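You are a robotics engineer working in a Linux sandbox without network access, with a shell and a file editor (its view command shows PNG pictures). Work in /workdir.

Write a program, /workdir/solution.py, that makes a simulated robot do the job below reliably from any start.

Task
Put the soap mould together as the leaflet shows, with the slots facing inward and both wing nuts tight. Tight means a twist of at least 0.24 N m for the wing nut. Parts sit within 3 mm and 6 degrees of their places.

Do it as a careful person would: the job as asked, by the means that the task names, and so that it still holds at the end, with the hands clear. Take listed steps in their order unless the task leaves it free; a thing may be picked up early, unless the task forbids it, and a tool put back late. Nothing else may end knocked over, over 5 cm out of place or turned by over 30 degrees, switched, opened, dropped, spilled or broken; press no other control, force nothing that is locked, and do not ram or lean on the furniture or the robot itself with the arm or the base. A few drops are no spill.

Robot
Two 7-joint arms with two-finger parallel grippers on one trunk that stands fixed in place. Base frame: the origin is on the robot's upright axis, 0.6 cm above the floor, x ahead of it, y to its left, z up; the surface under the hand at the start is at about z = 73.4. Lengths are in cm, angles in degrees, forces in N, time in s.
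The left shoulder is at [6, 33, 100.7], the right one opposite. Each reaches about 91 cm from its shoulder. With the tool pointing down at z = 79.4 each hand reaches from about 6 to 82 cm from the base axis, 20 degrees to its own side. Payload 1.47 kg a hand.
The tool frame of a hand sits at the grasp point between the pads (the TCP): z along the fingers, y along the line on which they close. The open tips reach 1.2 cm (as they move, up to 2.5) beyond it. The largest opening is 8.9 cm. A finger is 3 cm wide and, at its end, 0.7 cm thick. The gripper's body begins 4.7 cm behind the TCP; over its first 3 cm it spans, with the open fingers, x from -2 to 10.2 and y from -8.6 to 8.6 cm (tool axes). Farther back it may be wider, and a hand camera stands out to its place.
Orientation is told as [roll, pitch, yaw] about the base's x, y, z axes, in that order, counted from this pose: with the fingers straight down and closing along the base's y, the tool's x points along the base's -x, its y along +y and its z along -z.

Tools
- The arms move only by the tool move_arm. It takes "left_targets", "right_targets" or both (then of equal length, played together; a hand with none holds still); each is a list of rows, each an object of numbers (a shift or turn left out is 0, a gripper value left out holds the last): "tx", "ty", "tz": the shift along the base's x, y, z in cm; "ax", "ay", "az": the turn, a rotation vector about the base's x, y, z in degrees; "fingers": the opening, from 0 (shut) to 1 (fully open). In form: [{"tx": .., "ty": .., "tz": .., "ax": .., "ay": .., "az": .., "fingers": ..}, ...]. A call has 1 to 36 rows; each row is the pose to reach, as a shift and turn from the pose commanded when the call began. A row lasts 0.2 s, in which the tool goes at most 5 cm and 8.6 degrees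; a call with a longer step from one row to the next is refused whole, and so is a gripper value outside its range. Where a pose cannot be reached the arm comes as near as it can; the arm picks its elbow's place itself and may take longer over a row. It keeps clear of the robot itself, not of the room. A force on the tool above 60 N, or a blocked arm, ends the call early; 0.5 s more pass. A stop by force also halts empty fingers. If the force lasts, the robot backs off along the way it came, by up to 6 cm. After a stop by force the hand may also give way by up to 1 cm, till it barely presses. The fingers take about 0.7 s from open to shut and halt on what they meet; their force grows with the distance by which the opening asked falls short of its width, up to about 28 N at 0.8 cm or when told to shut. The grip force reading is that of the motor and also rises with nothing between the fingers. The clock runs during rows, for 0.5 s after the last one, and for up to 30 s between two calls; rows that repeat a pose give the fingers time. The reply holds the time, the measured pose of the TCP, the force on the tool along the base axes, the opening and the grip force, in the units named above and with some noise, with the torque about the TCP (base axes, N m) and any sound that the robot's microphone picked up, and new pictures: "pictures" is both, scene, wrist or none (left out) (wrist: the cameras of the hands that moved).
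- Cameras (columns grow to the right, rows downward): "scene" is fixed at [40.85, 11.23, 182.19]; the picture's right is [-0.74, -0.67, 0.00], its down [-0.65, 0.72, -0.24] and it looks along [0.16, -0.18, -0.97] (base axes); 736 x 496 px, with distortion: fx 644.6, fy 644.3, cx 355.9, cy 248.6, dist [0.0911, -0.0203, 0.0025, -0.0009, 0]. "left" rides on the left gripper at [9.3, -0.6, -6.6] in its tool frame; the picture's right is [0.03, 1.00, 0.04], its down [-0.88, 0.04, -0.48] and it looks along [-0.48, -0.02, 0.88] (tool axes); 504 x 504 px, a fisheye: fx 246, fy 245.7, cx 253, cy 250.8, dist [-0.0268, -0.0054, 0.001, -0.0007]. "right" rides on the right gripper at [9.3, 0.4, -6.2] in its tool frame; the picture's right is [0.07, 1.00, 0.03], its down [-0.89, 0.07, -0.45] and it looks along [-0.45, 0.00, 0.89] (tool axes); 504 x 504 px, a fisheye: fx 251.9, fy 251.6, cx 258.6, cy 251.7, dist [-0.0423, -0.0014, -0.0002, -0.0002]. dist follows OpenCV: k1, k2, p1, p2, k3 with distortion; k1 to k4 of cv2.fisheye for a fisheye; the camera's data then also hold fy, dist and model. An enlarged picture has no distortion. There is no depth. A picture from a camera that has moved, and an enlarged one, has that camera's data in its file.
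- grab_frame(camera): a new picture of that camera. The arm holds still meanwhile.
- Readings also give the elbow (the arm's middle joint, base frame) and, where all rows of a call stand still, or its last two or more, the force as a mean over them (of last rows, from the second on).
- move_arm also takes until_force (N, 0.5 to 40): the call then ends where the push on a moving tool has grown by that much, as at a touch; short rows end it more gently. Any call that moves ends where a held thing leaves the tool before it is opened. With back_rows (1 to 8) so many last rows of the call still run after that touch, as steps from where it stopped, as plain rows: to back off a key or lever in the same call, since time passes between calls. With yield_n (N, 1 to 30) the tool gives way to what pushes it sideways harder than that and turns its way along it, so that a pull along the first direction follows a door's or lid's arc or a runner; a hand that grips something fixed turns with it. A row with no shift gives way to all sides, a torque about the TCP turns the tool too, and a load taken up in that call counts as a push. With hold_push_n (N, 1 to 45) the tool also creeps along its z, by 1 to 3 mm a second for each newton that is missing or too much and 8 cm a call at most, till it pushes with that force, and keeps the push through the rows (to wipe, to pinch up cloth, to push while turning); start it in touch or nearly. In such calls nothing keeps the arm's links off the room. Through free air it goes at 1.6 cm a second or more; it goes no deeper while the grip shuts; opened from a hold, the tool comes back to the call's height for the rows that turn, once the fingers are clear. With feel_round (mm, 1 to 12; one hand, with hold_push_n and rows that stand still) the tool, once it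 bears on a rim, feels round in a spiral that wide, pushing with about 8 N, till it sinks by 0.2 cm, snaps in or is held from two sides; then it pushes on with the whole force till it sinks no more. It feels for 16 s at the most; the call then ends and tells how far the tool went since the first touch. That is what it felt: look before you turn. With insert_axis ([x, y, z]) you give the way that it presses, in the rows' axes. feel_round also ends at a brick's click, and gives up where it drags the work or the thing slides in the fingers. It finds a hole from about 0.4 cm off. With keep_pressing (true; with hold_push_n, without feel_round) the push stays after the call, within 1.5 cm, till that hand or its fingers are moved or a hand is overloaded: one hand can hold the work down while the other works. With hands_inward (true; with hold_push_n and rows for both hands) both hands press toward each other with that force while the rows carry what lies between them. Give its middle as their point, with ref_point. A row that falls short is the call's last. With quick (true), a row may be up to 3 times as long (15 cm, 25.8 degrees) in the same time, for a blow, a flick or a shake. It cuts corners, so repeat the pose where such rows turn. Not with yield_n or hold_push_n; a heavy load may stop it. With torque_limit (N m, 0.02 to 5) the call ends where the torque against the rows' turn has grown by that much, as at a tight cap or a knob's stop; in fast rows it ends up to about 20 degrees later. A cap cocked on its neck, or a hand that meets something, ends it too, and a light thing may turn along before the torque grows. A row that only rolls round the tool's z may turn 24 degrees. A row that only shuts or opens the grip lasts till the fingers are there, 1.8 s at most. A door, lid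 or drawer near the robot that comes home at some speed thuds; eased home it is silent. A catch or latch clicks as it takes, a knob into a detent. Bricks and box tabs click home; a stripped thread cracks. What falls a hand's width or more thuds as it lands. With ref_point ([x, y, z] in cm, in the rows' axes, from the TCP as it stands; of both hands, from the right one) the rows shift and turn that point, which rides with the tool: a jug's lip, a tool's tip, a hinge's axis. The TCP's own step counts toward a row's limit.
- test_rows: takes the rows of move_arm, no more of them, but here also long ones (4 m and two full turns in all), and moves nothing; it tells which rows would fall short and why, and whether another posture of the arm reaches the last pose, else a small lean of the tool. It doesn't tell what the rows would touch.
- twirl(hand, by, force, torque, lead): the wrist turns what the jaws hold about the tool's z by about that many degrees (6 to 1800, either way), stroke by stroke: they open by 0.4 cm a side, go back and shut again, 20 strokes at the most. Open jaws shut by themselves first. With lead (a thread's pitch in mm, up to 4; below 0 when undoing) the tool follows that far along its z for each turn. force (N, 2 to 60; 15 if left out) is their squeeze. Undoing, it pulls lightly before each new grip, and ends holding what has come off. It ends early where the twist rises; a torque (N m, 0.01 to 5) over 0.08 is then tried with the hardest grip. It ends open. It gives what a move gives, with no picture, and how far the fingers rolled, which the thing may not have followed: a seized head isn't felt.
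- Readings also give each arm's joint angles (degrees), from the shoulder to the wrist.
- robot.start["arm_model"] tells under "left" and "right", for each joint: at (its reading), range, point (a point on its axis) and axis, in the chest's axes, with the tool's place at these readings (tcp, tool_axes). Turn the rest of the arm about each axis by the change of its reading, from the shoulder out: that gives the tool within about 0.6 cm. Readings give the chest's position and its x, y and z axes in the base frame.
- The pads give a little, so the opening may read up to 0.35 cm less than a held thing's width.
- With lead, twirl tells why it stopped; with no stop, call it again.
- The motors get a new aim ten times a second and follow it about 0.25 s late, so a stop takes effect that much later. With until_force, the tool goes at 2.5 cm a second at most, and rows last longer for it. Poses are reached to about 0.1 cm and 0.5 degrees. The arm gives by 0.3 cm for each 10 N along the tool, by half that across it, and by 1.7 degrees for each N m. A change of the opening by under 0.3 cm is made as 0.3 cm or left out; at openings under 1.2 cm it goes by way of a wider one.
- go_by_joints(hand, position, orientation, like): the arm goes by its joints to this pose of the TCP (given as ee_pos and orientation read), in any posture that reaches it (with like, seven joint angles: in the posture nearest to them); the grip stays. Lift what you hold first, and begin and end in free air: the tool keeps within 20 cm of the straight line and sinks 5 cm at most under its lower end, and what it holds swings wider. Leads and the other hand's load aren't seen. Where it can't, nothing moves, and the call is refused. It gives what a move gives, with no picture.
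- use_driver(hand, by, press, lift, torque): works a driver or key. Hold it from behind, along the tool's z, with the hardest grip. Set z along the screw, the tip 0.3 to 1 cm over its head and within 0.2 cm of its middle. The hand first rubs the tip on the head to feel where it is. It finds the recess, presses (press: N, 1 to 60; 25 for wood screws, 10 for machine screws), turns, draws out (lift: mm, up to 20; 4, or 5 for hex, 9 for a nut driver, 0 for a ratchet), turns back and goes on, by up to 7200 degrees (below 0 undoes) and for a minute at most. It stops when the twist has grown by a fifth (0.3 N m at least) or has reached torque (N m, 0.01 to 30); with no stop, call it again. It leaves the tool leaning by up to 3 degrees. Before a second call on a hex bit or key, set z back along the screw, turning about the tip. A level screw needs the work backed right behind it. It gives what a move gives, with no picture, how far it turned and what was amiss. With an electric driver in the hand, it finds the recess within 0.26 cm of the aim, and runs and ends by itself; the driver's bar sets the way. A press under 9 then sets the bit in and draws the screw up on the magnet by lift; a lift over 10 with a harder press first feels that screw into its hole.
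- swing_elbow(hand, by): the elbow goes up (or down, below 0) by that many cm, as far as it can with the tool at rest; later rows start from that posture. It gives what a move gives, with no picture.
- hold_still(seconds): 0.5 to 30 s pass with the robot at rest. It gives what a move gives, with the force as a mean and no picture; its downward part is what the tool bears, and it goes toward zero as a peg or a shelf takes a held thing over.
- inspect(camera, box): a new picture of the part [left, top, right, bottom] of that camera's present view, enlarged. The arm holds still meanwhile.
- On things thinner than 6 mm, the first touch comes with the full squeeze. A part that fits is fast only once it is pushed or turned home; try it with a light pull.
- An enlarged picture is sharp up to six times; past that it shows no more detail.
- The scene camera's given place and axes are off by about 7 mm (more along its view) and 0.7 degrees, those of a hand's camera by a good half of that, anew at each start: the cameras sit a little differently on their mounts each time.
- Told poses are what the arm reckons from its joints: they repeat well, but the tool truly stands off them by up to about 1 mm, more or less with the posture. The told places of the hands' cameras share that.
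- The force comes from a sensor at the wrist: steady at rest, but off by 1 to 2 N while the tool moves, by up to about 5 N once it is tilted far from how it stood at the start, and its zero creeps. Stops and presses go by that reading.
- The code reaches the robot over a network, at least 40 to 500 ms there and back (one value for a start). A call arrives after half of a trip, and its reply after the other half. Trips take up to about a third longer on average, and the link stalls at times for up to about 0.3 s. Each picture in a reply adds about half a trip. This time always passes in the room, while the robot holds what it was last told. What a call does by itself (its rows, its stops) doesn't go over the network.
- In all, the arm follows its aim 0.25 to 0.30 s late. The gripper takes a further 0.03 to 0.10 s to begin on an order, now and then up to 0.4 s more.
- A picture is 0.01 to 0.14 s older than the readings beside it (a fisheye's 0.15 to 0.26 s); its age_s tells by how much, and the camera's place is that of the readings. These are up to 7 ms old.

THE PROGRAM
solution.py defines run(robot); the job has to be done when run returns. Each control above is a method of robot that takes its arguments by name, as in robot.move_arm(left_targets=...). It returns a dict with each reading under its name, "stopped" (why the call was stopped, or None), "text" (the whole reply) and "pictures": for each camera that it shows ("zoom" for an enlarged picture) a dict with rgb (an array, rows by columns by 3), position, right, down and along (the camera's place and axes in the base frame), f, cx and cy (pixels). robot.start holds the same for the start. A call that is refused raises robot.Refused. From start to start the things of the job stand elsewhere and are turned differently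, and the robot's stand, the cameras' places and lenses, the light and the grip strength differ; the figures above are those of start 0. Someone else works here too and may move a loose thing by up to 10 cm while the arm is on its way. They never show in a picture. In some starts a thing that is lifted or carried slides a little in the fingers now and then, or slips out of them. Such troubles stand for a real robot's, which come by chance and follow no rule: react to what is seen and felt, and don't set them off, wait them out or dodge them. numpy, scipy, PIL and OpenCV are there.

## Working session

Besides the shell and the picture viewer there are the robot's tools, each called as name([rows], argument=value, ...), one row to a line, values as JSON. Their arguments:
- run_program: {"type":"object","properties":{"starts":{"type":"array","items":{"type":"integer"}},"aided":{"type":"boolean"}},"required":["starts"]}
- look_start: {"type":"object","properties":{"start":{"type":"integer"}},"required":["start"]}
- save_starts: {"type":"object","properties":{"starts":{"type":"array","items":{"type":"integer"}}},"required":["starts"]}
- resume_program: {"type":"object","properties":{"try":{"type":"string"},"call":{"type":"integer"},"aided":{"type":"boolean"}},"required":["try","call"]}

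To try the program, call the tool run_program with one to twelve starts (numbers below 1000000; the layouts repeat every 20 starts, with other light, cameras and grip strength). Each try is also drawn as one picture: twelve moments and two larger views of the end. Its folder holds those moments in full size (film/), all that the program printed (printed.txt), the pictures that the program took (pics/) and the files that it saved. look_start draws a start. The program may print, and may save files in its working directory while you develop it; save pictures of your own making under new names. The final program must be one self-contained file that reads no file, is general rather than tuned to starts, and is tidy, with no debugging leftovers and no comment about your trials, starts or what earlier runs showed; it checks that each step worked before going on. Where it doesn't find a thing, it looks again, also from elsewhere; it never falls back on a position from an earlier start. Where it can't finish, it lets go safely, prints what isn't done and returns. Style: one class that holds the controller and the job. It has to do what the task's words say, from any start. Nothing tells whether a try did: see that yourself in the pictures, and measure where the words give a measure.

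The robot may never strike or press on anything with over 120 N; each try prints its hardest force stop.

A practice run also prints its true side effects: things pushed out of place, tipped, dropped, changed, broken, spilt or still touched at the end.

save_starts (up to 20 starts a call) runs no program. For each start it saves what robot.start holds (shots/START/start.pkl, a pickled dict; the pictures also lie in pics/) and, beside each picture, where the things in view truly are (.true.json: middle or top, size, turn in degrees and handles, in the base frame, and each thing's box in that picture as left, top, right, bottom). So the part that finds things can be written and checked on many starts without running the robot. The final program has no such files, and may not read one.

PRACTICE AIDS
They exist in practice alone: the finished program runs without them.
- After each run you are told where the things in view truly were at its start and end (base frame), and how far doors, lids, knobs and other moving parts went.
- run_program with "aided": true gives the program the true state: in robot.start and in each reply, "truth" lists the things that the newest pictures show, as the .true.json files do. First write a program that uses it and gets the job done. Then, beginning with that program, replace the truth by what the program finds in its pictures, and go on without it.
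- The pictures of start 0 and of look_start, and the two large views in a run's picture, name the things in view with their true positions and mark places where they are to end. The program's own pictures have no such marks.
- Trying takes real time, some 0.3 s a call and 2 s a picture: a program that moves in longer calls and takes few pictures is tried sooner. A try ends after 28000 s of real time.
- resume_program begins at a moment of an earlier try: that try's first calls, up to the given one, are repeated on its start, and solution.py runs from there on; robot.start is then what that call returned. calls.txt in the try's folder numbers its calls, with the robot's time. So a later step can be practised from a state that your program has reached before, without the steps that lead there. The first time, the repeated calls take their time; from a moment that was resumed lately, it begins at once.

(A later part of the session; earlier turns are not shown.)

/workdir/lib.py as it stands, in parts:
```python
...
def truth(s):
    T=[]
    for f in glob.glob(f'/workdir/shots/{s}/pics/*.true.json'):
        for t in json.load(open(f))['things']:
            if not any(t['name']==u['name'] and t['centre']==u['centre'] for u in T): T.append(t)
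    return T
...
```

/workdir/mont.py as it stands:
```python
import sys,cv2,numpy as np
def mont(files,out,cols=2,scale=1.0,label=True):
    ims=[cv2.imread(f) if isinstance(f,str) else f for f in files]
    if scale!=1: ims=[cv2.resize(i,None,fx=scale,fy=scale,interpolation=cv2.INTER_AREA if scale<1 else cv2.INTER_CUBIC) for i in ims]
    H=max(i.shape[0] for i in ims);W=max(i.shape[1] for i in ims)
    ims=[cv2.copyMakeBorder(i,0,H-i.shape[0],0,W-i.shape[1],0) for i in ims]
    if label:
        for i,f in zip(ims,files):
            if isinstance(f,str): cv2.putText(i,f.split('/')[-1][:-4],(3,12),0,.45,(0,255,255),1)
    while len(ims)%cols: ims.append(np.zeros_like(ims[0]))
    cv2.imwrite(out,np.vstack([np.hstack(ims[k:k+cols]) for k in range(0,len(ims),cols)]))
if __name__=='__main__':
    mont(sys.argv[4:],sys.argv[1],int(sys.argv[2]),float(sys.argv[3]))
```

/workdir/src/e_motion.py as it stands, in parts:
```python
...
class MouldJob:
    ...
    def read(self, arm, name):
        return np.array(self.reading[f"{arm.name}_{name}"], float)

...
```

```bash
cd /workdir && cat src/e_motion.py src/f_find.py
```

```text
# ---------------------------------------------------------------- the job

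TABLE_GUESS, SURVEY_HEIGHT = 73.4, 34.0
HOVER = 4.0
SURE = 0.42

# How far things may be off, as shifts along and turns about three axes.
UNPLACED = (1, 1, 0.7, 1, 1, 3)
RESTING = (1, 1, 0.08, 0.5, 0.5, 8)
STEADY = (0.3, 0.3, 0.05, 0.15, 0.15, 1)
SLOTTED = (0.08, 0.08, 0.03, 0.7, 0.7, 0.7)
IN_HAND = (0.3, 0.08, 0.3, 0.4, 3, 0.4)
PARKED_JOINTS = [-33, -33, 0, 129, 0, 84, 0]


class MouldJob:
    """Drives the two arms and builds the mould."""

    def __init__(self, robot):
        self.robot, self.reading = robot, robot.start
        self.left, self.right = self.arms = [self.describe_arm("left", 1), self.describe_arm("right", -1)]
        self.table, self.scale = TABLE_GUESS, 1.0
        self.things, self.screens, self.survey = [], [], []
        self.base = None

    # ------------------------------------------------------------ moving

    def describe_arm(self, name, side):
        arm = Record(name=name, side=side, mount=np.zeros(6), load=None, grip=None, parked=False, trust=3)
        picture = self.reading["pictures"][name]
        arm.shoulder = np.add(self.reading["chest position"], self.reading["arm_model"][name]["point"][0])
        arm.aim, arm.lens = self.tool(arm), make_lens(picture)
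        arm.camera = inverse(arm.aim) @ camera_pose(picture)
        return arm

    def read(self, arm, name):
        return np.array(self.reading[f"{arm.name}_{name}"], float)

    def opening(self, arm):
        return float(self.read(arm, "opening"))

    def tool(self, arm):
        """The measured pose of an arm's TCP."""
        rotation = Rotation.from_euler("xyz", self.read(arm, "orientation"), degrees=True).as_matrix()
        return pose(self.read(arm, "ee_pos"), rotation @ DOWN)

    def note(self, reply):
        self.reading = {**self.reading, **reply}
        for arm in self.arms:
            if arm.load:
                arm.load.frame = self.tool(arm) @ arm.grip
        return reply

    def play(self, arm, tools, opening=None, **options):
        """Moves through the poses and tells whether the arm got to the last one.

        Rows count from the commanded pose, which is tracked in arm.aim and kept true by the readings.
        """
        arm.parked = False
        while tools:
            rows = rows_for(arm.aim, tools)
            if opening is not None:
                rows[0]["fingers"] = float(np.clip(opening / FULL_OPENING, 0, 1))
            reply = self.note(self.robot.move_arm(**{f"{arm.name}_targets": rows}, **options))
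            aim, tools = tools[len(rows) - 1], tools[len(rows):]
            distance, degrees = gap(aim, self.tool(arm))
            if reply["stopped"] or distance > 0.8 or degrees > 3:
                arm.aim, arm.trust = self.tool(arm), 1
                return False
            arm.aim = aim
        if norm(self.read(arm, "force")) < 5:
            arm.trust = min(arm.trust + 1, 8)
            arm.aim = between(arm.aim, self.tool(arm), 1 / arm.trust)
        return True

    def slide(self, arm, end, step=2.0, opening=None, **options):
        """Moves along a straight line, and waits for the arm to settle."""
        return self.play(arm, line(arm.aim, end, step) + [end], opening, **options)

    def settle(self, arm):
        """Waits till the arm stands still, and returns the pose of its TCP."""
        for _ in range(4):
            before = self.tool(arm)
            self.note(self.robot.hold_still(seconds=0.5))
            distance, degrees = gap(before, self.tool(arm))
            if distance < 0.03 and degrees < 0.16:
                break
        return self.tool(arm)

    def set_fingers(self, arm, opening):
        self.play(arm, [arm.aim], opening)
        return self.opening(arm)

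    def obstacles(self, *left_out):
        return without(self.things + self.screens, *left_out)

    def blocked(self, arm, tool, opening, obstacles, margin, load=None):
        """Whether the arm at this pose, or a thing in its hand given in the tool's axes, would touch anything."""
        links = posture(arm.shoulder, tool).links
        if links[:, 2].min() < self.table + LINK_RADIUS + 1 or any(reaches(o, links, LINK_RADIUS + 1) for o in obstacles):
            return True
        movers = gripper(tool, opening) + ([moved(load, tool @ load.frame)] if load else [])
        for mover, extra in zip(movers, (0, 0, 0.4, 0.8, 0)):
            if corners([mover])[:, 2].min() < self.table + min(margin, 0.3) + extra - 0.1:
                return True
            if any(touches(mover, other, margin + extra) for other in obstacles):
                return True
        return False

    def route(self, arm, start, end, opening, obstacles, load=None):
        """Poses of the lowest free way up, over and down between two tool poses, or None."""
        home = unit((arm.shoulder - end[:3, 3]) * [1, 0, 0])
        for rise, bow, laps in product((0, 2, 4, 7, 10, 14, 18, 24), (0, 8, 18), (0, 1, -1)):
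            level = max(start[2, 3], end[2, 3]) + rise
            first, last = (drawn_in(arm.shoulder, shifted(tool, (level - tool[2, 3]) * Z)) for tool in (start, end))
            over = [drawn_in(arm.shoulder, tool) for tool in arc(first, last, laps, bow * home)]
            stands = [posture(arm.shoulder, tool) for tool in [first] + over]
            rolls = np.array([stand.roll for stand in stands])
            if (np.abs(np.diff(rolls)).max() > 30 or np.abs(rolls).max() > max(ROLL_RANGE, abs(rolls[0]) + 1)
                    or not all(22 < stand.stretch and 12 < stand.flex < 150 for stand in stands)):
                continue
            probes = [(tool, 1.8) for tool in over[2:-3]]
            probes += [(tool, 0.4) for tool in line(start, first, 1.5)[1:] + line(end, last, 1.5)[:-1]]
            order = np.argsort(np.arange(len(probes)) * 0.618 % 1)
            if not any(self.blocked(arm, probes[k][0], opening, obstacles, probes[k][1], load) for k in order):
                return line(start, first, 3.0) + over + line(last, end, 3.0)
        return None

    def held(self, arm):
        """What the arm holds, in the tool's axes."""
        return moved(arm.load, arm.grip) if arm.load else None

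    def go(self, arm, end, opening=None):
        """Goes to a pose by a free way and tells whether it got there."""
        other = self.right if arm is self.left else self.left
        if not other.parked:
            self.park(other)
        return self.travel(arm, end, opening)

    def travel(self, arm, end, opening=None):
        widest = max(self.opening(arm), opening or 0)
        way = self.route(arm, arm.aim, end, widest, self.obstacles(arm.load), self.held(arm))
        if way is None:
            return False
        arrived = self.play(arm, way + [end], opening)
        self.raise_elbow(arm)
        return arrived

    def raise_elbow(self, arm):
        if abs(self.read(arm, "joint angles")[2]) > 12:
            try:
                self.note(self.robot.swing_elbow(hand=arm.name, by=30))
            except self.robot.Refused:
                pass

    def parking(self, arm):
        spot = (32, 50 * arm.side, self.table + SURVEY_HEIGHT)
        return pointing(spot, heading(spot - arm.shoulder) + 180)

    def park(self, arm):
        arm.parked = self.travel(arm, self.parking(arm))

    def unfold(self, arm):
        """Parks the arm with its elbow straight up, the posture that all planning counts on."""
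        end = self.parking(arm)
        self.slide(arm, shifted(arm.aim, (end[2, 3] + 2 - arm.aim[2, 3]) * Z), opening=FULL_OPENING)
        for _ in range(2):
            try:
                self.note(self.robot.go_by_joints(hand=arm.name, position=end[:3, 3].tolist(), like=PARKED_JOINTS,
                                                  orientation=[0, 0, float(yaw_and_lean(end)[0])]))
                arm.aim, arm.trust, arm.parked = self.tool(arm), 1, True
                return
            except self.robot.Refused:
                self.park(arm)

    # ------------------------------------------------------------ looking

    def look(self, arm, *patches):
        """Views from where the arm stands: one enlarged on each set of points, or the whole picture for None."""
        tool = self.settle(arm)
        blinds = gripper(tool, self.opening(arm))[:3]
        stance, views = make_stance(tool @ arm.camera, arm.mount, blinds), []
        for points in patches:
            if points is None:
                picture = self.note(self.robot.grab_frame(camera=arm.name))["pictures"][arm.name]
            else:
                box = box_round(arm.lens, eye_of(stance), points)
                picture = self.note(self.robot.inspect(camera=arm.name, box=box))["pictures"]["zoom"]
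            stance.told = camera_pose(picture)
            views.append(make_view(picture, stance))
        return views

    def overlook(self, arm, spot, height, roll, tilt=0.0):
        """A tool pose so high over the table, with the camera facing a spot; roll 0 has the camera outermost."""
        spot = np.r_[spot[:2], self.table]
        yaw = heading(spot - arm.shoulder) + 180 + roll
        ahead = turn(Z, yaw) @ X
        tool = pointing((0, 0, height), yaw, tilt * np.cross(ahead, Z))
        eye = carry(tool, arm.camera[:3, 3])
        return drawn_in(arm.shoulder, shifted(tool, spot - eye * [1, 1, 0] - ahead * eye[2] * np.tan(np.radians(max(0, 10 + tilt)))))

    def square(self, spot, half):
        return np.array([(spot[0] + dx, spot[1] + dy, self.table) for dx, dy in product(both(half), repeat=2)])

    def look_over_table(self, arm):
        for x, y in ((42, 42), (72, 42), (72, 14), (42, 14)):
            spot = (x, y * arm.side)
            if self.go(arm, self.overlook(arm, spot, SURVEY_HEIGHT - 2, 0, -20)):
                self.survey.append(Record(spot=spot, arm=arm, views=self.look(arm, None, self.square(spot, 18))))

    # ------------------------------------------------------------ finding things

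    def standing(self, kind, place=(0, 0, 0), rotation=np.eye(3), scale=None):
        """A thing at a place, given at nominal size, over the point x = y = 0 of the table."""
        scale = scale or self.scale
        return make_thing(kind, pose(np.multiply(place, scale) + self.table * Z, rotation), scale)

    def score(self, views, things, spread, doubt, frame=None, rescale=False):
        """Fits things that move as one, and tells from 0 to 1 how well the views bear them out."""
        support = fit(views, [group(things, spread, frame)], self.obstacles(), doubt, rescale=rescale)
        return support * solidity(views, things, self.obstacles()) ** 3

    def sightings(self, views, things, spot, half, sweep, count=4, rescale=False):
        """Likely places of things that stand together, best first."""
        found = []
        for _, frame in search(views[-1], things, spot, (half, half), sweep, count):
            copies = [moved(thing, frame @ thing.frame) for thing in things]
            score = self.score(views, copies, UNPLACED if rescale else RESTING, 0.3, rescale=rescale)
            found.append(Record(things=copies, score=score))
        return sorted(found, key=lambda each: -each.score)

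    def has_room(self, things):
        """Whether things could be where they are: over the table and not inside anything else."""
        return (cv2.pointPolygonTest(self.table_edge, middle(things[0])[:2].tolist(), False) > 0
                and not any(touches(thing, other, -0.25) for thing in things for other in self.obstacles()))

    def chart_table(self):
        self.chart = chart_of([station.views[0] for station in self.survey], self.table)
        self.table_edge = biggest_patch(self.chart, self.chart.bare).astype(np.float32)
        self.screens = [leaflet_on(self.chart, self.table)]

    def find_base(self):
        found = []
        for station in sorted(self.survey, key=lambda each: norm(np.subtract(each.spot, (40, 0)))):
            for scale in (0.94, 1.0):
                base = self.standing("base", scale=scale)
                found += self.sightings(station.views[:1], [base], station.spot, 22, 180, 3, rescale=True)
            best = max(found, key=lambda each: each.score)
            if best.score > 0.62:
                break
        if not found or best.score < SURE:
            raise RuntimeError("the base is not in sight")
        self.base = best.things[0]
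        self.things = [self.base]

    def calibrate(self):
        """Corrects both cameras' mounts, the things' size and the table's height by views all round the base."""
        views, points = [], corners([self.base])
        along = inward(self.base, points)[:, 0]
        halves = [np.vstack([points[side * along > 0], middle(self.base)]) for side in (-1, 1)]
        for arm in (self.right, self.left):
            own = [station.views[0] for station in self.survey if station.arm is arm]
            for height, roll, tilt in ((32, -125, 12), (17, -45, -12), (30, 40, -25), (17, 125, 8), (17, 0, 5)):
                if self.go(arm, self.overlook(arm, middle(self.base), height, roll, tilt)):
                    own += self.look(arm, *halves)
                    fit(own, [group([self.base], UNPLACED)], self.screens, 0.6, [arm.mount], rescale=True)
            self.sight_fingers(arm)
            views += own
        if fit(views, [group([self.base], UNPLACED)], self.screens, 0.3, rescale=True) < SURE:
            raise RuntimeError("the views of the base do not agree")
        self.table, self.scale = self.base.frame[2, 3], self.base.scale

    def sight_fingers(self, arm):
        """Corrects the camera's place along the fingers, which views of the table hardly tell."""
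        self.go(arm, self.overlook(arm, middle(self.base), 17, 0, -20), 4)
        tool = self.tool(arm)
        tips = [make_thing("fingertip", finger.frame) for finger in gripper(tool, self.opening(arm))[:2]]
        views = self.look(arm, corners(tips))
        views[0].stance.blinds = []
        offset = group(tips, (0.02, 0.1, 0.4, 0.01, 0.01, 0.01), tool)
        if fit(views, [offset], [], 0.25) > 0.25:
            arm.mount[:3] -= offset.step[2] * arm.camera[2, :3]

    def find_all(self, things, count, sweep, zoomed):
        """Adds so many of a thing, or of a rack with its parts, as the survey shows them."""
        found = [each for station in self.survey
                 for each in self.sightings(station.views[:1 + zoomed], things, station.spot, 18, sweep)]
        for each in sorted(found, key=lambda each: -each.score):
            if count and each.score > SURE and self.has_room(each.things):
                for rider in each.things[1:]:
                    rider.carrier = each.things[0]
                self.things += each.things
                count -= 1
        return count == 0

    def take_stock(self):
        """Finds the base, the leaflet, the racks with their parts, the yokes and the nuts."""
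        for arm in self.arms:
            self.unfold(arm)
        for arm in self.arms:
            self.look_over_table(arm)
        self.chart_table()
        self.find_base()
        self.calibrate()
        self.chart_table()
        boards = [self.standing("board", (0, y, 0.8)) for y in both(2.8)]
        plates = ([self.standing("end board", (x, 0, 0.6)) for x in both(8)]
                  + [self.standing("divider", (x, 0, 0.6)) for x in (-4, 0, 4)])
        self.find_all([self.standing("board rack")] + boards, 1, 180, False)
        for board in self.parts("board"):
            face_slots([view for station in self.survey for view in station.views], board, self.obstacles())
        self.find_all([self.standing("plate rack")] + plates, 1, 180, False)
        self.find_all([self.standing("yoke")], 2, 180, True)
        self.find_all([self.standing("wing nut", (0, 1, 0.79), turn(X, 90))], 2, 360, True)

    def parts(self, kind):
        return [thing for thing in self.things if thing.kind == kind]

    def family(self, carrier):
        """A rack or the base, with the parts that it carries."""
        return [carrier] + [thing for thing in self.things if thing.carrier is carrier]

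    def near(self, thing, point, radius):
        """The part of a thing's outline that lies within a radius of a point."""
        points = outward(thing, thing.shape.skin)
        return np.vstack([points[norm(points - point) < radius], point])

    def confirm(self, arm, part, point):
        """Looks at a resting part from close by and corrects its pose; tells whether it is still about there."""
        views = self.look(arm, None, self.near(part, point, 7))
        before = [(thing, thing.frame) for thing in self.things]
        if part.carrier:
            self.score(views, self.family(part.carrier), STEADY, 0.4)
        if part.kind == "board":
            face_slots(views, part, self.obstacles())
        if self.score(views, [part], SLOTTED if part.carrier else RESTING, 0.1 if part.carrier else 0.4) > SURE:
            return True
        for thing, frame in before:
            thing.frame = frame
        return False
```

```bash
cd /workdir && cat src/g_work.py src/z_run.py dev.py lib.py build.sh lg.sh sv.py
```

```text
    # ------------------------------------------------------------ planning

    def seat_of(self, kind, seat):
        """Where a seat is now; a plate's or a yoke's seat follows the boards as they stand in their grooves."""
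        frame = SEATS[kind][seat].copy()
        frame[:3, 3] *= self.scale
        boards = [thing for thing in self.family(self.base) if thing.kind == "board"]
        if kind in ("end board", "divider") and len(boards) == 2:
            a, b = (inward(self.base, outward(board, (0, 0, BOARD_HEIGHT))) * self.scale
                    for board in sorted(boards, key=lambda board: board.seat))
            frame = pose(frame[:3, 3] + (a + b) / 2 * [1, 1, 0], turn(Z, heading(b - a) - 90))
        return self.base.frame @ frame

    def seat_goals(self, kind):
        taken = [thing.seat for thing in self.family(self.base) if thing.kind == kind]
        return [Record(frame=self.seat_of(kind, seat) @ pose(rotation=turn(Z, spin)), seat=seat, spin=spin, cost=0,
                       hover=ENTRY[kind] + 1.3, leeway=3.2 if ENTRY[kind] > 5 else 0)
                for seat in range(len(SEATS[kind])) if seat not in taken for spin in SPINS[kind]]

    def free_spots(self, part, room, count):
        """Points of the bare table within easy reach, with so much room round them."""
        bare = cv2.morphologyEx(self.chart.bare, cv2.MORPH_CLOSE, np.ones((9, 9)))
        clear = cv2.distanceTransform(bare, cv2.DIST_L2, 3) * CHART_CELL
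        grid = np.stack(np.meshgrid(self.chart.xs, self.chart.ys, [self.table], indexing="ij"), -1)[::4, ::4, 0]
        spots, clear = grid[clear[::4, ::4] > room], clear[::4, ::4][clear[::4, ::4] > room]
        for thing in without(self.things, part):
            clear = np.minimum(clear, norm(spots[:, None, :2] - outward(thing, thing.shape.skin[::7])[:, :2]).min(1))
        reach = np.min([norm(spots[:, :2] - arm.shoulder[:2]) for arm in self.arms], axis=0)
        costs = np.abs(reach - 48) / 10 + norm(spots - middle(part)) / 40 - np.minimum(clear, 14) / 4
        chosen = []
        for k in np.argsort(costs):
            if clear[k] > room and len(chosen) < count and all(norm(spots[k] - spot) > 8 for spot in chosen):
                chosen.append(spots[k])
        return chosen

    def table_goals(self, part, rests):
        """Goals on the bare table for a part that is to rest there in one of these (rotation, cost) ways."""
        goals = []
        for (rank, spot), (rotation, cost) in product(enumerate(self.free_spots(part, part.shape.radius + 3, 4)), rests):
            points = part.shape.corners * part.scale @ rotation.T
            rest = pose((0, 0, -points[:, 2].min()), rotation)
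            goals += [Record(frame=pose(spot, turn(Z, yaw)) @ rest, seat=None, cost=cost + 0.2 * rank, hover=HOVER, leeway=0.3)
                      for yaw in range(0, 360, 30)]
        return goals

    def reachable(self, arm, *tools):
        """The strain of these tool poses, or None if one is out of reach."""
        stands = [posture(arm.shoulder, tool) for tool in tools]
        return max(map(strain, stands)) if all(map(in_reach, stands)) else None

    def shortfall(self, arm, tool, grasp, goal, obstacles):
        """How far over its goal a part has to be let go for the hand to stay clear, or None if too far."""
        for short in np.arange(0, goal.leeway + 0.1, 0.3):
            if not self.blocked(arm, shifted(tool, short * Z), grasp.width + 0.7, obstacles, 0.08):
                return short
        return None

    def plan(self, part, goals, twists=(0,)):
        """The cheapest arm, grasp and goal with which the part can be taken and put down, or None."""
        obstacles, options = self.obstacles(part), []
        frames = np.array([goal.frame for goal in goals]).reshape(-1, 4, 4)
        for grasp, arm in product(grasps(part, self.table, twists), self.arms):
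            cost = self.reachable(arm, grasp.tool, shifted(grasp.tool, HOVER * Z))
            if cost is not None:
                take = Record(arm=arm, grasp=grasp, free=None)
                tools = frames @ inverse(grasp.grip)
                leans = np.degrees(np.arccos(np.clip(-tools[:, 2, 2], -1, 1)))
                turned = np.abs(wrapped(heading(tools[:, :3, 1]) - heading(grasp.tool[:3, 1])))
                costs = cost + grasp.cost + (leans / 35) ** 2 + turned / 500 + 0.1 * (arm.side * middle(part)[1] < 0)
                options += [(costs[k] + goal.cost, take, goal, tools[k]) for k, goal in enumerate(goals) if leans[k] < 63]
        plans = []
        for cost, take, goal, tool in sorted(options, key=lambda option: option[0]):
            if len(plans) > 5 or any(plan.cost < cost - 0.3 for plan in plans):
                break
            arm, grasp = take.arm, take.grasp
            if take.free is None:
                take.free = not any(self.blocked(arm, shifted(grasp.tool, rise * Z), grasp.opening, obstacles, margin)
                                    for rise, margin in ((0, 0.2), (HOVER, 0.5)))
            extra = self.reachable(arm, tool, shifted(tool, goal.hover * Z)) if take.free else None
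            short = None if extra is None else self.shortfall(arm, tool, grasp, goal, obstacles)
            if short is not None:
                plans.append(Record(arm=arm, grasp=grasp, goal=goal, tool=tool, cost=cost + extra + 0.4 * short))
        for plan in sorted(plans, key=lambda plan: plan.cost):
            start, end = shifted(plan.grasp.tool, HOVER * Z), shifted(plan.tool, plan.goal.hover * Z)
            if self.route(plan.arm, start, end, plan.grasp.width, obstacles, moved(part, plan.grasp.grip)):
                return plan
        return None

    # ------------------------------------------------------------ taking and putting down

    def pick(self, part, plan):
        """Takes the part and lifts it; tells whether it is in the hand."""
        arm, grasp, planned = plan.arm, plan.grasp, part.frame
        if not self.go(arm, shifted(grasp.tool, HOVER * Z), grasp.opening):
            return False
        if not self.confirm(arm, part, outward(part, grasp.point)):
            return False
        distance, degrees = gap(planned, part.frame)
        if distance > 1 or degrees > 10:
            return False
        tool = part.frame @ inverse(planned) @ grasp.tool
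        hover = shifted(tool, HOVER * Z)
        self.slide(arm, shifted(tool, (HOVER - 1) * Z))
        if self.slide(arm, tool, 0.4, until_force=6):
            width = self.set_fingers(arm, 0)
            if -0.45 < width - grasp.width < 0.25 and width > 0.4 * grasp.width:
                arm.load, arm.grip, part.carrier, part.seat = part, pinched(part, grasp, self.tool(arm)), None, None
                self.slide(arm, hover, 0.5)
                return True
            self.set_fingers(arm, grasp.opening)
        self.slide(arm, hover)
        return False

    def see_load(self, arm, views, doubt):
        """Corrects the pose of the part in the hand; tells whether it is there."""
        tool = self.tool(arm)
        frame = tool @ pose((0, 0, 1.5))
        seen = self.score(views, [arm.load], IN_HAND, doubt, frame) > SURE
        if seen:
            arm.grip = inverse(tool) @ arm.load.frame
        return seen

    def see_mould(self, views):
        """Corrects the poses of the base and of the boards in it; tells whether it is there."""
        family = self.family(self.base)
        seen = self.score(views, family, STEADY, 0.25) > SURE
        boards = [group([thing], SLOTTED, thing.frame) for thing in family if thing.kind == "board"]
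        if seen and boards:
            fit(views, boards, self.obstacles(), 0.08)
        return seen

    def load_views(self, arm):
        """Views of the part in the hand and of what lies under it."""
        part, tip = arm.load, carry(self.tool(arm), (0, 0, 2))
        points = self.near(part, tip, 9)
        foot = points[points[:, 2] < points[:, 2].min() + 0.5]
        return self.look(arm, None, points, np.vstack([foot + offset for offset in product((-1, 1), (-1, 1), (0, -2))]))

    def line_up(self, arm, goal):
        """Brings the part in the hand over its seat; returns the tool's pose with the part seated."""
        part = arm.load
        for _ in range(4):
            views = self.load_views(arm)
            if not (self.see_load(arm, views, 0.2) and self.see_mould(views)):
                return None
            seat = self.seat_of(part.kind, goal.seat) @ pose(rotation=turn(Z, goal.spin))
            tool = seat @ inverse(arm.grip)
            off = carry(inverse(seat), outward(part, part.shape.box[::2]))[:, :2] - part.shape.box[::2, :2] * part.scale
            if np.abs(off).max() < 0.25:
                return tool
            self.slide(arm, shifted(tool, goal.hover * seat[:3, 2]))
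        return None

    def lower(self, arm, tool, entry, short):
        """Lowers the hand gently till something bears it; returns how far over the tool pose it ended."""
        up = self.base.frame[:3, 2]
        heights = np.r_[entry + np.array([2.0, 1.4, 0.9, 0.6]), np.arange(entry + 0.4, entry - 0.5, -0.1)]
        heights = np.r_[heights, np.arange(entry - 0.5, short + 0.5, -0.4), np.arange(short + 0.4, short - 0.01, -0.1)]
        heights = np.minimum.accumulate(np.r_[heights[heights >= short], short, short])
        self.play(arm, [shifted(tool, height * up) for height in heights], until_force=5)
        return (self.tool(arm)[:3, 3] - tool[:3, 3]) @ up

    def let_go(self, arm, width, rise=HOVER):
        part, arm.load = arm.load, None
        self.set_fingers(arm, width + 0.7)
        self.slide(arm, shifted(arm.aim, rise * Z), 1.0)
        return part

    def insert(self, plan):
        """Carries the part in the hand to its seat and lowers it in; tells whether it went in."""
        arm, goal, part = plan.arm, plan.goal, plan.arm.load
        if not self.go(arm, shifted(goal.frame @ inverse(arm.grip), goal.hover * Z)):
            return False
        for _ in range(4):
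            tool = self.line_up(arm, goal)
            if tool is None:
                return False
            short = self.shortfall(arm, tool, plan.grasp, goal, self.obstacles(part)) or -0.1
            if self.lower(arm, tool, ENTRY[part.kind] * self.scale, short) < max(short, 0) + 0.25:
                self.let_go(arm, plan.grasp.width)
                part.frame, part.carrier, part.seat = tool @ arm.grip, self.base, goal.seat
                return True
            self.slide(arm, shifted(tool, goal.hover * Z), 1.0)
        return False

    def put_down(self, plan):
        """Sets the part in the hand down on the table."""
        arm = plan.arm
        tool = plan.goal.frame @ inverse(arm.grip)
        if not self.go(arm, shifted(tool, HOVER * Z)):
            return False
        self.lower(arm, tool, 0, 0)
        self.let_go(arm, plan.grasp.width + 1)
        return True

    def place(self, kind):
        part = min((thing for thing in self.things if thing.kind == kind and thing.seat is None), key=lambda thing: middle(thing)[0])
        for _ in range(3):
            plan = self.plan(part, self.seat_goals(kind))
            if plan and self.pick(part, plan):
                if self.insert(plan):
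                    return
                break
        raise RuntimeError("could not place " + kind)

    def run(self):
        self.take_stock()
        for kind in ("board", "end board", "divider", "yoke"):
            for _ in SEATS[kind]:
                self.place(kind)


def run(robot):
    MouldJob(robot).run()

# ======== development hooks
import pickle,time,traceback,functools
np.set_printoptions(precision=2,suppress=True,linewidth=200)
LOG=open('log.txt','w');DUMP=dict(views=[],events=[]);LEVEL=[0]
def log(*a): print('  '*LEVEL[0],*a,file=LOG,flush=True)
def eul(F): return Rotation.from_matrix(F[:3,:3]).as_euler('xyz',degrees=True)
def brief(x):
    if isinstance(x,np.ndarray): return f"<{x[:3,3]}{eul(x).round(1)}>" if x.shape==(4,4) else (str(x) if x.size<8 else '..')
    if isinstance(x,(float,np.floating)): return f"{x:.3g}"
    if isinstance(x,Record):
        d=x.__dict__
        if 'shoulder' in d: return x.name
        if 'kind' in d: return x.kind+brief(x.frame)
        if 'tones' in d: return f"v{x.n}"
        if 'grasp' in d and 'goal' in d: return f"plan({x.arm.name} pt{x.grasp.point} at{brief(x.grasp.tool@pose(rotation=DOWN))} to{brief(x.tool@pose(rotation=DOWN))} seat {x.goal.seat} cost {x.cost:.2f})"
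        return '_'
    if isinstance(x,(list,tuple)): return '['+' '.join(map(brief,x[:4]))+(' ..' if len(x)>4 else '')+']'
    return str(x)
_mv=make_view
def make_view(picture,stance):
    v=_mv(picture,stance); v.n=len(DUMP['views'])
    DUMP['views'].append(dict(lens=v.lens.__dict__,told=camera_pose(picture),sid=len(DUMP['views']) if not hasattr(stance,'sid') else stance.sid,blinds=[(b.kind,b.frame) for b in stance.blinds],png=cv2.imencode('.png',np.asarray(picture['rgb'])[...,::-1])[1],hand='left' if stance.mount is JOB.left.mount else 'right'))
    stance.sid=DUMP['views'][-1]['sid']; return v
def snap(): return [(t.kind,t.frame.copy(),t.scale,t.seat) for t in JOB.things]
def trace(name,after=None,args=True):
    f=getattr(MouldJob,name,None)
    if f is None: return
    def g(self,*a,**k):
        if args: log(f"{name}({', '.join(map(brief,a))}) t={self.reading['t']:.0f} call={CALLS[0]} cpu={time.process_time():.0f}")
        n=len(DUMP['views']);before=snap();LEVEL[0]+=1
        try: r=f(self,*a,**k)
        finally: LEVEL[0]-=1
        log(f"{name} -> {brief(r)}",after(self,r,*a) if after else '')
        DUMP['events'].append(dict(name=name,views=(n,len(DUMP['views'])),before=before,after=snap(),mounts={x.name:x.mount.copy() for x in self.arms},table=self.table))
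        return r
    setattr(MouldJob,name,g)
CALLS=[0];LASTFIT=[0]
_fit=fit
def fit(views,groups,*a,**k):
    r=_fit(views,groups,*a,**k);LASTFIT[0]=(f'{r:.2f}',groups[0].step);return r
_note=MouldJob.note
def note(self,reply):
    CALLS[0]+=1
    extra=[l for l in reply.get('text','').split('\n') if l and not l.startswith(('t:','left_','right_','chest','picture','Picture')) and '.png' not in l and 'joints allow' not in l and l!='taken' and 'of its own' not in l and not l.endswith('can: row 1')]
    if reply.get('stopped') or extra: log('!',CALLS[0],reply.get('stopped'),' | '.join(extra)[:300])
    return _note(self,reply)
MouldJob.note=note
_score=MouldJob.score
def score(self,views,things,spread,doubt,*a,**k):
    F=things[0].frame;r=_score(self,views,things,spread,doubt,*a,**k)
    if doubt!=0.3: d=inverse(F)@things[0].frame;log('score',brief(views),things[0].kind,len(things),f'{r:.2f} sup {things[0].support:.2f} n {things[0].seen} moved',d[:3,3],rotvec(d[:3,:3]))
    return r
MouldJob.score=score
_play=MouldJob.play
def play(self,arm,tools,*a,**k):
    r=_play(self,arm,tools,*a,**k)
    if not r: log('play short',brief(tools[-1]@pose(rotation=DOWN)),'at',brief(self.tool(arm)@pose(rotation=DOWN)),self.read(arm,'force'),self.read(arm,'joint angles'))
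    return r
MouldJob.play=play
trace('calibrate',lambda j,r:f"table {j.table:.2f} scale {j.scale:.4f} {j.left.mount} {j.right.mount} {brief(j.base)}")
trace('take_stock',lambda j,r:'\n'.join(brief(t) for t in j.obstacles()))
for n in ('place','pick','insert','put_down','line_up','confirm','relocate','screw_on','recover','check_seat','find_again'): trace(n)
trace('sight_fingers',lambda j,r,arm:f'{arm.mount} base z {j.base.frame[2,3]:.2f} step {LASTFIT[0]}');trace('plan',args=False);trace('set_fingers',args=False)
trace('lower',lambda j,r,arm,tool,entry,short:f"entry {entry:.2f} short {short:.2f} F {j.read(arm,'force')} off {carry(inverse(tool),j.tool(arm)[:3,3])[:2]} {rotvec(tool[:3,:3].T@j.tool(arm)[:3,:3])}",False)
def run(robot):
    global JOB
    JOB=MouldJob(robot)
    try:
        if 'EXPERIMENT' in globals(): EXPERIMENT(JOB)
        else: JOB.run()
    except Exception:
        log(traceback.format_exc()); print(traceback.format_exc()[-400:])
    finally:
        DUMP['final']=snap(); pickle.dump(DUMP,open('dump.pkl','wb'))
import pickle,sys,time,json,glob,os
for f in ('a_geom','b_shapes','c_view','d_arm'): exec(compile(open(f'/workdir/src/{f}.py').read(),f'/workdir/src/{f}.py','exec'))
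from mont import mont
np.set_printoptions(precision=3,suppress=True,linewidth=170)
def unpack(L,mounts):
    st={};out=[]
    for d in L:
        if d['sid'] not in st: st[d['sid']]=make_stance(d['told'],mounts[d['hand']],[make_thing(k,f) for k,f in d['blinds']])
        bgr=cv2.imdecode(d['png'],1); v=Record(lens=Record(**d['lens']),stance=st[d['sid']],bgr=bgr,hand=d['hand'])
        v.tones=np.log(cv2.GaussianBlur(bgr[...,::-1].astype(np.float32),(0,0),0.7)+25); out.append(v)
    return out
def overlay(view,things,z=1,sp=5,scenery=None):
    im=cv2.resize(view.bgr.copy(),None,fx=z,fy=z,interpolation=cv2.INTER_CUBIC)
    for b in things:
        p,_=outline(view,b,scenery or things,sp)
        for u in project(view.lens,eye_of(view.stance),outward(b,p)):
            x,y=np.round((u+.5)*z-.5).astype(int); im[y,x]=(0,255,0)
    return im
exec(compile(''.join(open(f).read() for f in sorted(glob.glob('/workdir/src/[e-y]_*.py'))),'cls','exec'))
def truth(s):
    T=[]
    for f in glob.glob(f'/workdir/shots/{s}/pics/*.true.json'):
        for t in json.load(open(f))['things']:
            if not any(t['name']==u['name'] and t['centre']==u['centre'] for u in T): T.append(t)
    return T
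def load(run):
    D=pickle.load(open(run+'/data.pkl','rb'));M=dict(left=np.zeros(6),right=np.zeros(6))
    return [Record(spot=s,views=unpack(L,M)) for s,L in D['survey']],unpack(D['cal'],M),M
def euler(F): return Rotation.from_matrix(F[:3,:3]).as_euler('xyz',degrees=True)
def things_of(snap):
    out=[]
    for k,F,s,seat in snap:
        t=make_thing(k,F,s);t.seat=seat;out.append(t)
    return out
def dump(run):
    run=run if '/' in str(run) else sorted(glob.glob(f'/workdir/runs/{run}*'))[-1]
    return pickle.load(open(run+'/dump.pkl','rb'))
def event_of(D,n):
    return min((e for e in D['events'] if e['views'][0]<=n<e['views'][1]),key=lambda e:e['views'][1]-e['views'][0])
def views_of(D,ns,mounts=None):
    mounts=mounts or {k:v.copy() for k,v in D['events'][-1]['mounts'].items()}
    return unpack([D['views'][n] for n in ns],mounts)
#!/bin/bash
# build.sh [extra files]: dev build;  build.sh final: the clean program
cd /workdir
if [ "$1" = final ]; then cat src/[a-z]_*.py > solution.py; else cat src/[a-z]_*.py dev.py "$@" > solution.py; fi
python3 -m py_compile solution.py && date
#!/bin/bash
# lg.sh run [from] [to]: condensed log
f=$(ls -d /workdir/runs/$1* | tail -1)/log.txt
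sed -E 's/pick\(.*\) t=/pick t=/; s/insert\(.*\) t=/insert t=/; s/put_down\(.*\) t=/put_down t=/; s/ +/ /g; s/\[ /[/g; s/ \]/]/g' $f | grep -vE '^ ?(confirm\(|line_up\(|confirm -> True|pick -> True|place ->)' | grep -n '' | sed -n "${2:-1},${3:-\$}p" | cut -c1-${4:-170}
# sv.py run cols scale [-raw|-before] view numbers...
exec(open('/workdir/lib.py').read())
D=dump(sys.argv[1]);ims=[];mode='after'
for a in sys.argv[4:]:
    if a.startswith('-'): mode=a[1:];continue
    n=int(a);v=views_of(D,[n])[0]
    im=v.bgr.copy() if mode=='raw' else overlay(v,things_of(event_of(D,n)[mode]))
    cv2.putText(im,a,(3,14),0,.5,(0,255,255),1);ims.append(im)
mont(ims,'/workdir/v/a.png',int(sys.argv[2]),float(sys.argv[3]))
```

View /workdir/start0/pics/000_scene.png

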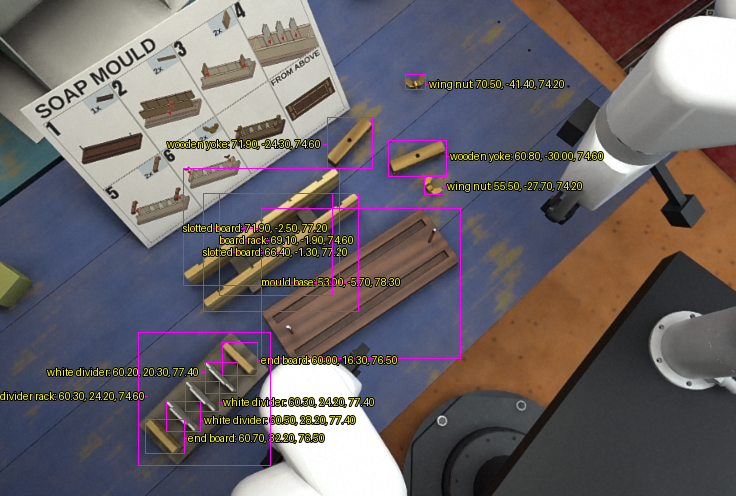

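```bash
cd /workdir && ./lg.sh 012 | head -150; ls runs/012_start0 | head -20
```

```text
1: take_stock() t=0 call=0 cpu=0
2: calibrate() t=57 call=43 cpu=3
3: sight_fingers(right) t=102 call=68 cpu=8
4: sight_fingers -> None [-0.02 0.06 -0.52 -0.2 -0.27 -0.46] base z 73.62 step ('0.47', array([-0.01, 0.01, -0.09, -0. , -0. , -0.]))
5: sight_fingers(left) t=161 call=100 cpu=13
6: sight_fingers -> None [0.32 0.36 0.14 -0.12 0.22 0.05] base z 73.61 step ('0.48', array([-0.01, 0.03, -0.11, -0. , -0. , -0.]))
7: calibrate -> None table 73.53 scale 0.9946 [0.32 0.36 0.14 -0.12 0.22 0.05] [-0.02 0.06 -0.52 -0.2 -0.27 -0.46] base<[52.98 -5.72 73.53][0. 0. 74.9]>
8: take_stock -> None base<[52.98 -5.72 73.53][0. 0. 74.9]>
9:board rack<[69.15 -1.85 73.51][0.4 -0. 78.]>
10:board<[71.88 -2.43 74.28][-0.4 0. -102.]>
11:board<[66.43 -1.27 74.32][-0.4 0. -102.]>
12:plate rack<[60.28 24.18 73.5][-0.1 -0. 87.6]>
13:end board<[59.94 16.23 74.1][-0.1 -0. 87.6]>
14:end board<[60.62 32.12 74.1][-0.1 -0. 87.6]>
15:divider<[60.11 20.2 74.1][-0.1 -0. 87.6]>
16:divider<[60.28 24.18 74.1][-0.1 -0. 87.6]>
17:divider<[60.45 28.15 74.1][-0.1 -0. 87.6]>
18:yoke<[60.84 -29.9 73.52][0. -0.2 154.3]>
19:yoke<[60.83 -30.04 73.53][-0. -0.1 154.4]>
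20:wing nut<[69.63 -40.88 74.31][90. -0. 58.4]>
21:wing nut<[55.8 -26.7 74.31][90. -0. -10.9]>
22:leaflet<[78.75 -9.75 73.53][0. 0. -16.9]>
23: place(board) t=168 call=104 cpu=29
24: plan -> plan(right pt[0. 0. 4.7] at<[66.42 -1.54 80.51][-0.4 10. -102.1]> to<[49.69 -5.11 80.91][-0. 10. -105.1]> seat 1 cost 0.33) 
25: pick t=168 call=104 cpu=30
26: score [v38 v39] board rack 3 0.59 sup 0.50 n 552 moved [-0.04 0. -0.15] [-0.43 -0.06 0.11]
27: score [v38 v39] board 1 0.58 sup 0.59 n 1195 moved [-0.02 0.06 0.03] [0.53 0.18 -0.04]
28: set_fingers -> 1.21 
29: insert t=208 call=114 cpu=30
30: score [v40 v41 v42] board 1 0.54 sup 0.54 n 1280 moved [0.12 0.02 0.17] [0.08 -1.2 0.18]
31: score [v40 v41 v42] base 1 0.68 sup 0.68 n 1535 moved [-0.03 0.01 0.02] [-0.17 -0.11 0.1]
32: line_up -> <[49.64 -5.14 80.72][179.9 -11.1 74.8]> 
33: ! 121 stopped in row 20 (right hand): the force on the tool changed by as much as was asked; the commanded pose now lies on the row's line, as far along as the tool g
34: play short <[49.64 -5.14 80.62][0.1 11.1 -105.2]> at <[49.66 -5.1 80.84][0.2 10.4 -105.1]> [0.3 0. 0.2] [16.7 18.9 14.2 124.6 5.4 29.7 -49.4]
35: lower -> 0.122 entry 0.80 short -0.10 F [0.3 0. 0.2] off [0.06 0.01] [-0.11 -0.72 -0.07]
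36: set_fingers -> 1.93 
37: insert -> True 
38: place(board) t=223 call=123 cpu=31
39: plan -> plan(right pt[4.5 0. 4.7] at<[70.88 -7.12 80.34][-0. -10. 78.1]> to<[57.38 -2.04 80.95][0.2 -9.8 -105.]> seat 0 cost 1.12) 
40: pick t=223 call=123 cpu=32
41: score [v43 v44] board rack 2 0.48 sup 0.41 n 842 moved [0.02 -0.01 -0.02] [-0.22 -0.01 -0.08]
42: score [v43 v44] board 1 0.56 sup 0.56 n 843 moved [0.05 -0.03 0.] [-0.23 -0.44 0.01]
43: set_fingers -> 1.21 
44: insert t=241 call=132 cpu=33
45: score [v45 v46 v47] board 1 0.65 sup 0.65 n 1255 moved [-0.04 -0.01 0.] [0.17 0.11 0.]
46: score [v45 v46 v47] base 2 0.67 sup 0.56 n 868 moved [-0.02 -0.01 -0.06] [0.18 0.06 -0.08]
47: line_up -> <[57.41 -2.01 80.9][179.8 9.9 74.9]> 
48: lower -> -0.0239 entry 0.80 short -0.10 F [0.3 0.5 1.] off [0.06 -0.] [-0.03 0.19 0.07]
49: set_fingers -> 1.93 
50: insert -> True 
51: place(end board) t=261 call=141 cpu=34
52: plan -> plan(left pt[0. -2.15 4.35] at<[62.07 16.13 80.21][-0. 0. 177.6]> to<[58.13 5.14 81.6][-0. -0.2 165.]> seat 1 cost 0.90) 
53: pick t=261 call=141 cpu=34
54: score [v48 v49] plate rack 6 0.56 sup 0.54 n 314 moved [0.07 -0.05 -0.15] [0.18 0.06 -0.02]
55: score [v48 v49] end board 1 0.56 sup 0.56 n 339 moved [-0. -0.03 -0.] [-0.31 -0.02 0.12]
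56: set_fingers -> 1.01 
57: insert t=286 call=152 cpu=35
58: score [v50 v51 v52] end board 1 0.65 sup 0.65 n 248 moved [0.02 0.12 -0.06] [-1.32 0.01 0.04]
59: score [v50 v51 v52] base 3 0.60 sup 0.59 n 919 moved [0.06 0.03 -0.02] [0.06 0.05 0.08]
60: line_up -> <[58.32 5.11 81.57][180. 1.6 -15.1]> 
61: lower -> 1.78 entry 5.07 short 1.80 F [-0.3 0.1 -0.3] off [-0.03 -0.] [0.3 0.06 -0.05]
62: set_fingers -> 1.67 
63: insert -> True 
64: place(end board) t=300 call=161 cpu=36
65: plan -> plan(left pt[0. 2.15 4.35] at<[58.54 32.28 80.06][0. 0. 177.5]> to<[47.82 -16.65 81.58][0. -0. 165.]> seat 0 cost 1.00) 
66: pick t=300 call=161 cpu=36
67: score [v53 v54] plate rack 5 0.61 sup 0.65 n 433 moved [-0.02 0.07 -0.04] [0.19 -0.04 -0.02]
68: score [v53 v54] end board 1 0.52 sup 0.52 n 397 moved [-0.01 -0.04 0.] [-0.45 0.02 0.02]
69: set_fingers -> 1.01 
70: insert t=313 call=169 cpu=36
71: score [v55 v56 v57] end board 1 0.54 sup 0.54 n 576 moved [0.01 0.04 -0.04] [0.59 -0.56 -0.26]
72: score [v55 v56 v57] base 4 0.59 sup 0.48 n 967 moved [-0.02 -0.04 0.07] [-0.04 0.12 -0.21]
73: line_up -> <[47.81 -16.59 81.65][179.3 -0.3 -14.8]> 
74: lower -> 1.79 entry 5.07 short 1.80 F [0. -0.3 -0.2] off [-0.01 0.04] [0.19 0.08 -0.07]
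75: set_fingers -> 1.67 
76: insert -> True 
77: place(divider) t=332 call=178 cpu=37
78: plan -> plan(left pt[0. 0. 6.] at<[60.12 20.25 81.63][0. 0. 177.5]> to<[52.99 -5.7 83.25][0.1 0.2 165.]> seat 0 cost 0.03) 
79: pick t=332 call=178 cpu=37
80: score [v58 v59] plate rack 4 0.68 sup 0.66 n 316 moved [0.01 -0.04 0.04] [0.04 0.09 0.07]
81: score [v58 v59] divider 1 0.77 sup 0.77 n 208 moved [0. -0. -0.] [-0.2 -0.01 0.07]
82: set_fingers -> 0.29 
83: insert t=346 call=186 cpu=38
84: score [v60 v61 v62] divider 1 0.83 sup 0.83 n 373 moved [-0.03 -0.08 0.38] [1.47 0.12 0.14]
85: score [v60 v61 v62] base 5 0.68 sup 0.62 n 737 moved [-0.01 0.01 -0.04] [0.11 0.06 0.11]
86: line_up -> <[52.7 -5.62 82.8][179.9 -1.7 -15.1]> 
87: ! 193 stopped in row 29 (left hand): the force on the tool changed by as much as was asked; the commanded pose now lies on the row's line, as far along as the tool go
88: play short <[52.7 -5.62 82.7][0.1 1.7 164.9]> at <[52.73 -5.65 83.26][0. 1.7 164.7]> [-0.5 0. 0.8] [28.1 34.1 14.2 93.9 -10.9 51.8 31.2]
89: lower -> 0.461 entry 5.07 short -0.10 F [-0.5 0. 0.8] off [0.05 0.02] [0.06 0.02 0.16]
90: score [v63 v64 v65] divider 1 0.83 sup 0.83 n 379 moved [-0.02 -0. 0.08] [0.34 0.04 -0.01]
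91: score [v63 v64 v65] base 5 0.67 sup 0.61 n 742 moved [-0.01 0.02 0.02] [0.09 -0.07 -0.05]
92: line_up -> <[52.65 -5.61 82.73][-180. -1.9 -15.5]> 
93: ! 200 stopped in row 28 (left hand): the force on the tool changed by as much as was asked; the commanded pose now lies on the row's line, as far along as the tool go
94: play short <[52.65 -5.61 82.63][-0. 1.9 164.5]> at <[52.66 -5.58 83.3][0.3 2. 164.7]> [-0.4 -0.1 0.8] [28.1 33.6 14.1 94.8 -10.7 51. 31.1]
95: lower -> 0.571 entry 5.07 short -0.10 F [-0.4 -0.1 0.8] off [0.02 -0.04] [-0.34 0.07 -0.18]
96: score [v66 v67 v68] divider 1 0.86 sup 0.86 n 379 moved [-0. 0.03 -0.05] [-0.18 0.01 0.17]
97: score [v66 v67 v68] base 5 0.66 sup 0.62 n 742 moved [-0.02 0.01 0.01] [0.1 -0.03 -0.03]
98: line_up -> <[52.68 -5.67 82.79][-179.9 -1.7 -15.3]> 
99: ! 207 stopped in row 28 (left hand): the force on the tool changed by as much as was asked; the commanded pose now lies on the row's line, as far along as the tool go
100: play short <[52.68 -5.67 82.69][-0.1 1.7 164.7]> at <[52.75 -5.68 83.26][0. 1.5 164.6]> [-0.1 -0.2 0.4] [28.5 34.2 13.8 93.7 -10.6 52. 31.]
101: lower -> 0.466 entry 5.07 short -0.10 F [-0.1 -0.2 0.4] off [0.08 -0.01] [-0.09 -0.16 0.11]
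102: score [v69 v70 v71] divider 1 0.84 sup 0.84 n 383 moved [0.01 -0.02 0.01] [0.16 -0.05 -0.08]
103: score [v69 v70 v71] base 5 0.65 sup 0.60 n 739 moved [0.03 -0.02 0.04] [-0.04 -0.02 0.03]
104: line_up -> <[52.64 -5.63 82.82][-179.9 -1.9 -15.6]> 
105: ! 214 stopped in row 29 (left hand): the force on the tool changed by as much as was asked; the commanded pose now lies on the row's line, as far along as the tool g
106: play short <[52.64 -5.63 82.72][-0.1 1.9 164.4]> at <[52.59 -5.67 83.27][-0.4 1.8 164.6]> [-0.1 0. 0.3] [29. 33.9 13.4 94.1 -11. 51.8 31.5]
107: lower -> 0.447 entry 5.07 short -0.10 F [-0.1 0. 0.3] off [-0.03 0.05] [0.35 -0.06 -0.18]
108: insert -> False 
109: Traceback (most recent call last):
110: File "solution.py", line 1373, in run
111: else: JOB.run()
112: ~~~~~~~^^
113: File "solution.py", line 1298, in run
114: self.place(kind)
115: ~~~~~~~~~~^^^^^^
116: File "solution.py", line 1334, in g
117: try: r=f(self,*a,**k)
118: ~^^^^^^^^^^^^^
119: File "solution.py", line 1292, in place
120: raise RuntimeError("could not place " + kind)
121:RuntimeError: could not place divider
122:
calls.txt
dump.pkl
film
film.png
log.txt
pics
printed.txt
solution.py
```

```bash
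cd /workdir && head -5 runs/012_start0/calls.txt | cut -c1-200; sed -n '104,124p' runs/012_start0/calls.txt | cut -c1-160; tail -3 runs/012_start0/calls.txt | cut -c1-200; cat runs/012_start0/printed.txt | head; python3 - <<'E'
exec(open('/workdir/lib.py').read())
for s in range(20):
    T=truth(s)
    print(s,[(t['name'][:4],t['centre'],t.get('size'),) for t in T if 'nut' in t['name']], sorted(set(t['name'] for t in T)) if s==0 else '')
E
```

```text
1 1.9 s move_arm
2 5.6 s go_by_joints
3 6.7 s move_arm
4 10.1 s go_by_joints
5 12.9 s move_arm
104 168.2 s inspect
105 191.1 s move_arm
106 198.2 s move_arm
107 199.2 s hold_still
108 200.3 s hold_still
109 200.4 s grab_frame
110 200.6 s inspect
111 202.2 s move_arm
112 204.7 s move_arm
113 205.8 s move_arm
114 208.4 s move_arm
115 212.6 s move_arm
116 213.5 s swing_elbow
117 214.6 s hold_still
118 214.7 s grab_frame
119 214.9 s inspect
120 215.0 s inspect
121 220.2 s move_arm
122 221.2 s move_arm
123 223.1 s move_arm
124 231.6 s move_arm
213 389.7 s inspect
214 397.0 s move_arm
215 399.0 s move_arm
ecent call last):
  File "solution.py", line 1373, in run
    else: JOB.run()
          ~~~~~~~^^
  File "solution.py", line 1298, in run
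    self.place(kind)
    ~~~~~~~~~~^^^^^^
  File "solution.py", line 1334, in g
    try: r=f(self,*a,**k)
           ~^^^^^^^^^^^^^
0 [('wing', [70.5, -41.4, 74.2], [3.8, 1.6, 2.2]), ('wing', [55.5, -27.7, 74.2], [3.8, 1.6, 2.2])] ['board rack', 'divider rack', 'end board', 'mould base', 'slotted board', 'white divider', 'wing nut', 'wooden yoke']
1 [('wing', [39.7, -22.6, 74.9], [3.7, 1.5, 2.2]), ('wing', [45.6, -33.2, 74.9], [3.7, 1.5, 2.2])] 
2 [('wing', [43.7, 0.1, 75.0], [3.6, 1.5, 2.1]), ('wing', [45.3, -17.1, 75.0], [3.6, 1.5, 2.1])] 
3 [('wing', [71.9, -28.0, 74.0], [3.8, 1.5, 2.2]), ('wing', [48.0, -26.9, 74.0], [3.8, 1.5, 2.2])] 
4 [('wing', [28.1, -34.6, 75.4], [3.7, 1.5, 2.2]), ('wing', [61.5, -31.7, 75.4], [3.7, 1.5, 2.2])] 
5 [('wing', [44.4, -31.3, 74.6], [3.8, 1.5, 2.2]), ('wing', [61.6, -9.4, 74.6], [3.8, 1.5, 2.2])] 
6 [('wing', [74.6, -24.8, 75.1], [3.6, 1.5, 2.1]), ('wing', [40.2, -38.0, 75.1], [3.6, 1.5, 2.1])] 
7 [('wing', [29.8, -33.2, 74.8], [3.7, 1.5, 2.1]), ('wing', [58.4, -49.2, 74.8], [3.7, 1.5, 2.1])] 
8 [('wing', [53.3, -29.9, 75.3], [3.7, 1.5, 2.2]), ('wing', [71.8, -35.2, 75.3], [3.7, 1.5, 2.2])] 
9 [('wing', [46.6, -25.4, 74.6], [3.8, 1.6, 2.2]), ('wing', [52.9, -23.8, 74.6], [3.8, 1.6, 2.2])] 
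10 [('wing', [58.2, -5.0, 75.0], [3.8, 1.5, 2.2]), ('wing', [53.4, -23.6, 75.0], [3.8, 1.5, 2.2])] 
11 [('wing', [34.0, -43.2, 75.5], [3.7, 1.5, 2.1]), ('wing', [57.4, -34.9, 75.5], [3.7, 1.5, 2.1])] 
12 [('wing', [39.2, -26.8, 74.3], [3.6, 1.5, 2.1]), ('wing', [46.3, -43.3, 74.3], [3.6, 1.5, 2.1])] 
13 [('wing', [51.8, -19.8, 74.2], [3.8, 1.6, 2.2]), ('wing', [76.9, -4.9, 74.2], [3.8, 1.6, 2.2])] 
14 [('wing', [85.6, -23.2, 74.5], [3.7, 1.5, 2.2]), ('wing', [73.8, -21.3, 74.5], [3.7, 1.5, 2.2])] 
15 [('wing', [59.0, -29.4, 74.2], [3.7, 1.5, 2.2]), ('wing', [39.7, -34.2, 74.2], [3.7, 1.5, 2.2])] 
16 [('wing', [46.2, -25.4, 75.2], [3.7, 1.5, 2.1]), ('wing', [62.3, -14.0, 75.2], [3.7, 1.5, 2.1])] 
17 [('wing', [33.9, -45.2, 74.7], [3.7, 1.5, 2.2]), ('wing', [68.0, -26.0, 74.7], [3.7, 1.5, 2.2])] 
18 [('wing', [41.6, -24.2, 73.9], [3.6, 1.5, 2.1]), ('wing', [75.1, -20.6, 73.9], [3.6, 1.5, 2.1])] 
19 [('wing', [78.0, -11.9, 75.0], [3.7, 1.5, 2.2]), ('wing', [41.6, -30.4, 75.0], [3.7, 1.5, 2.2])] 
```

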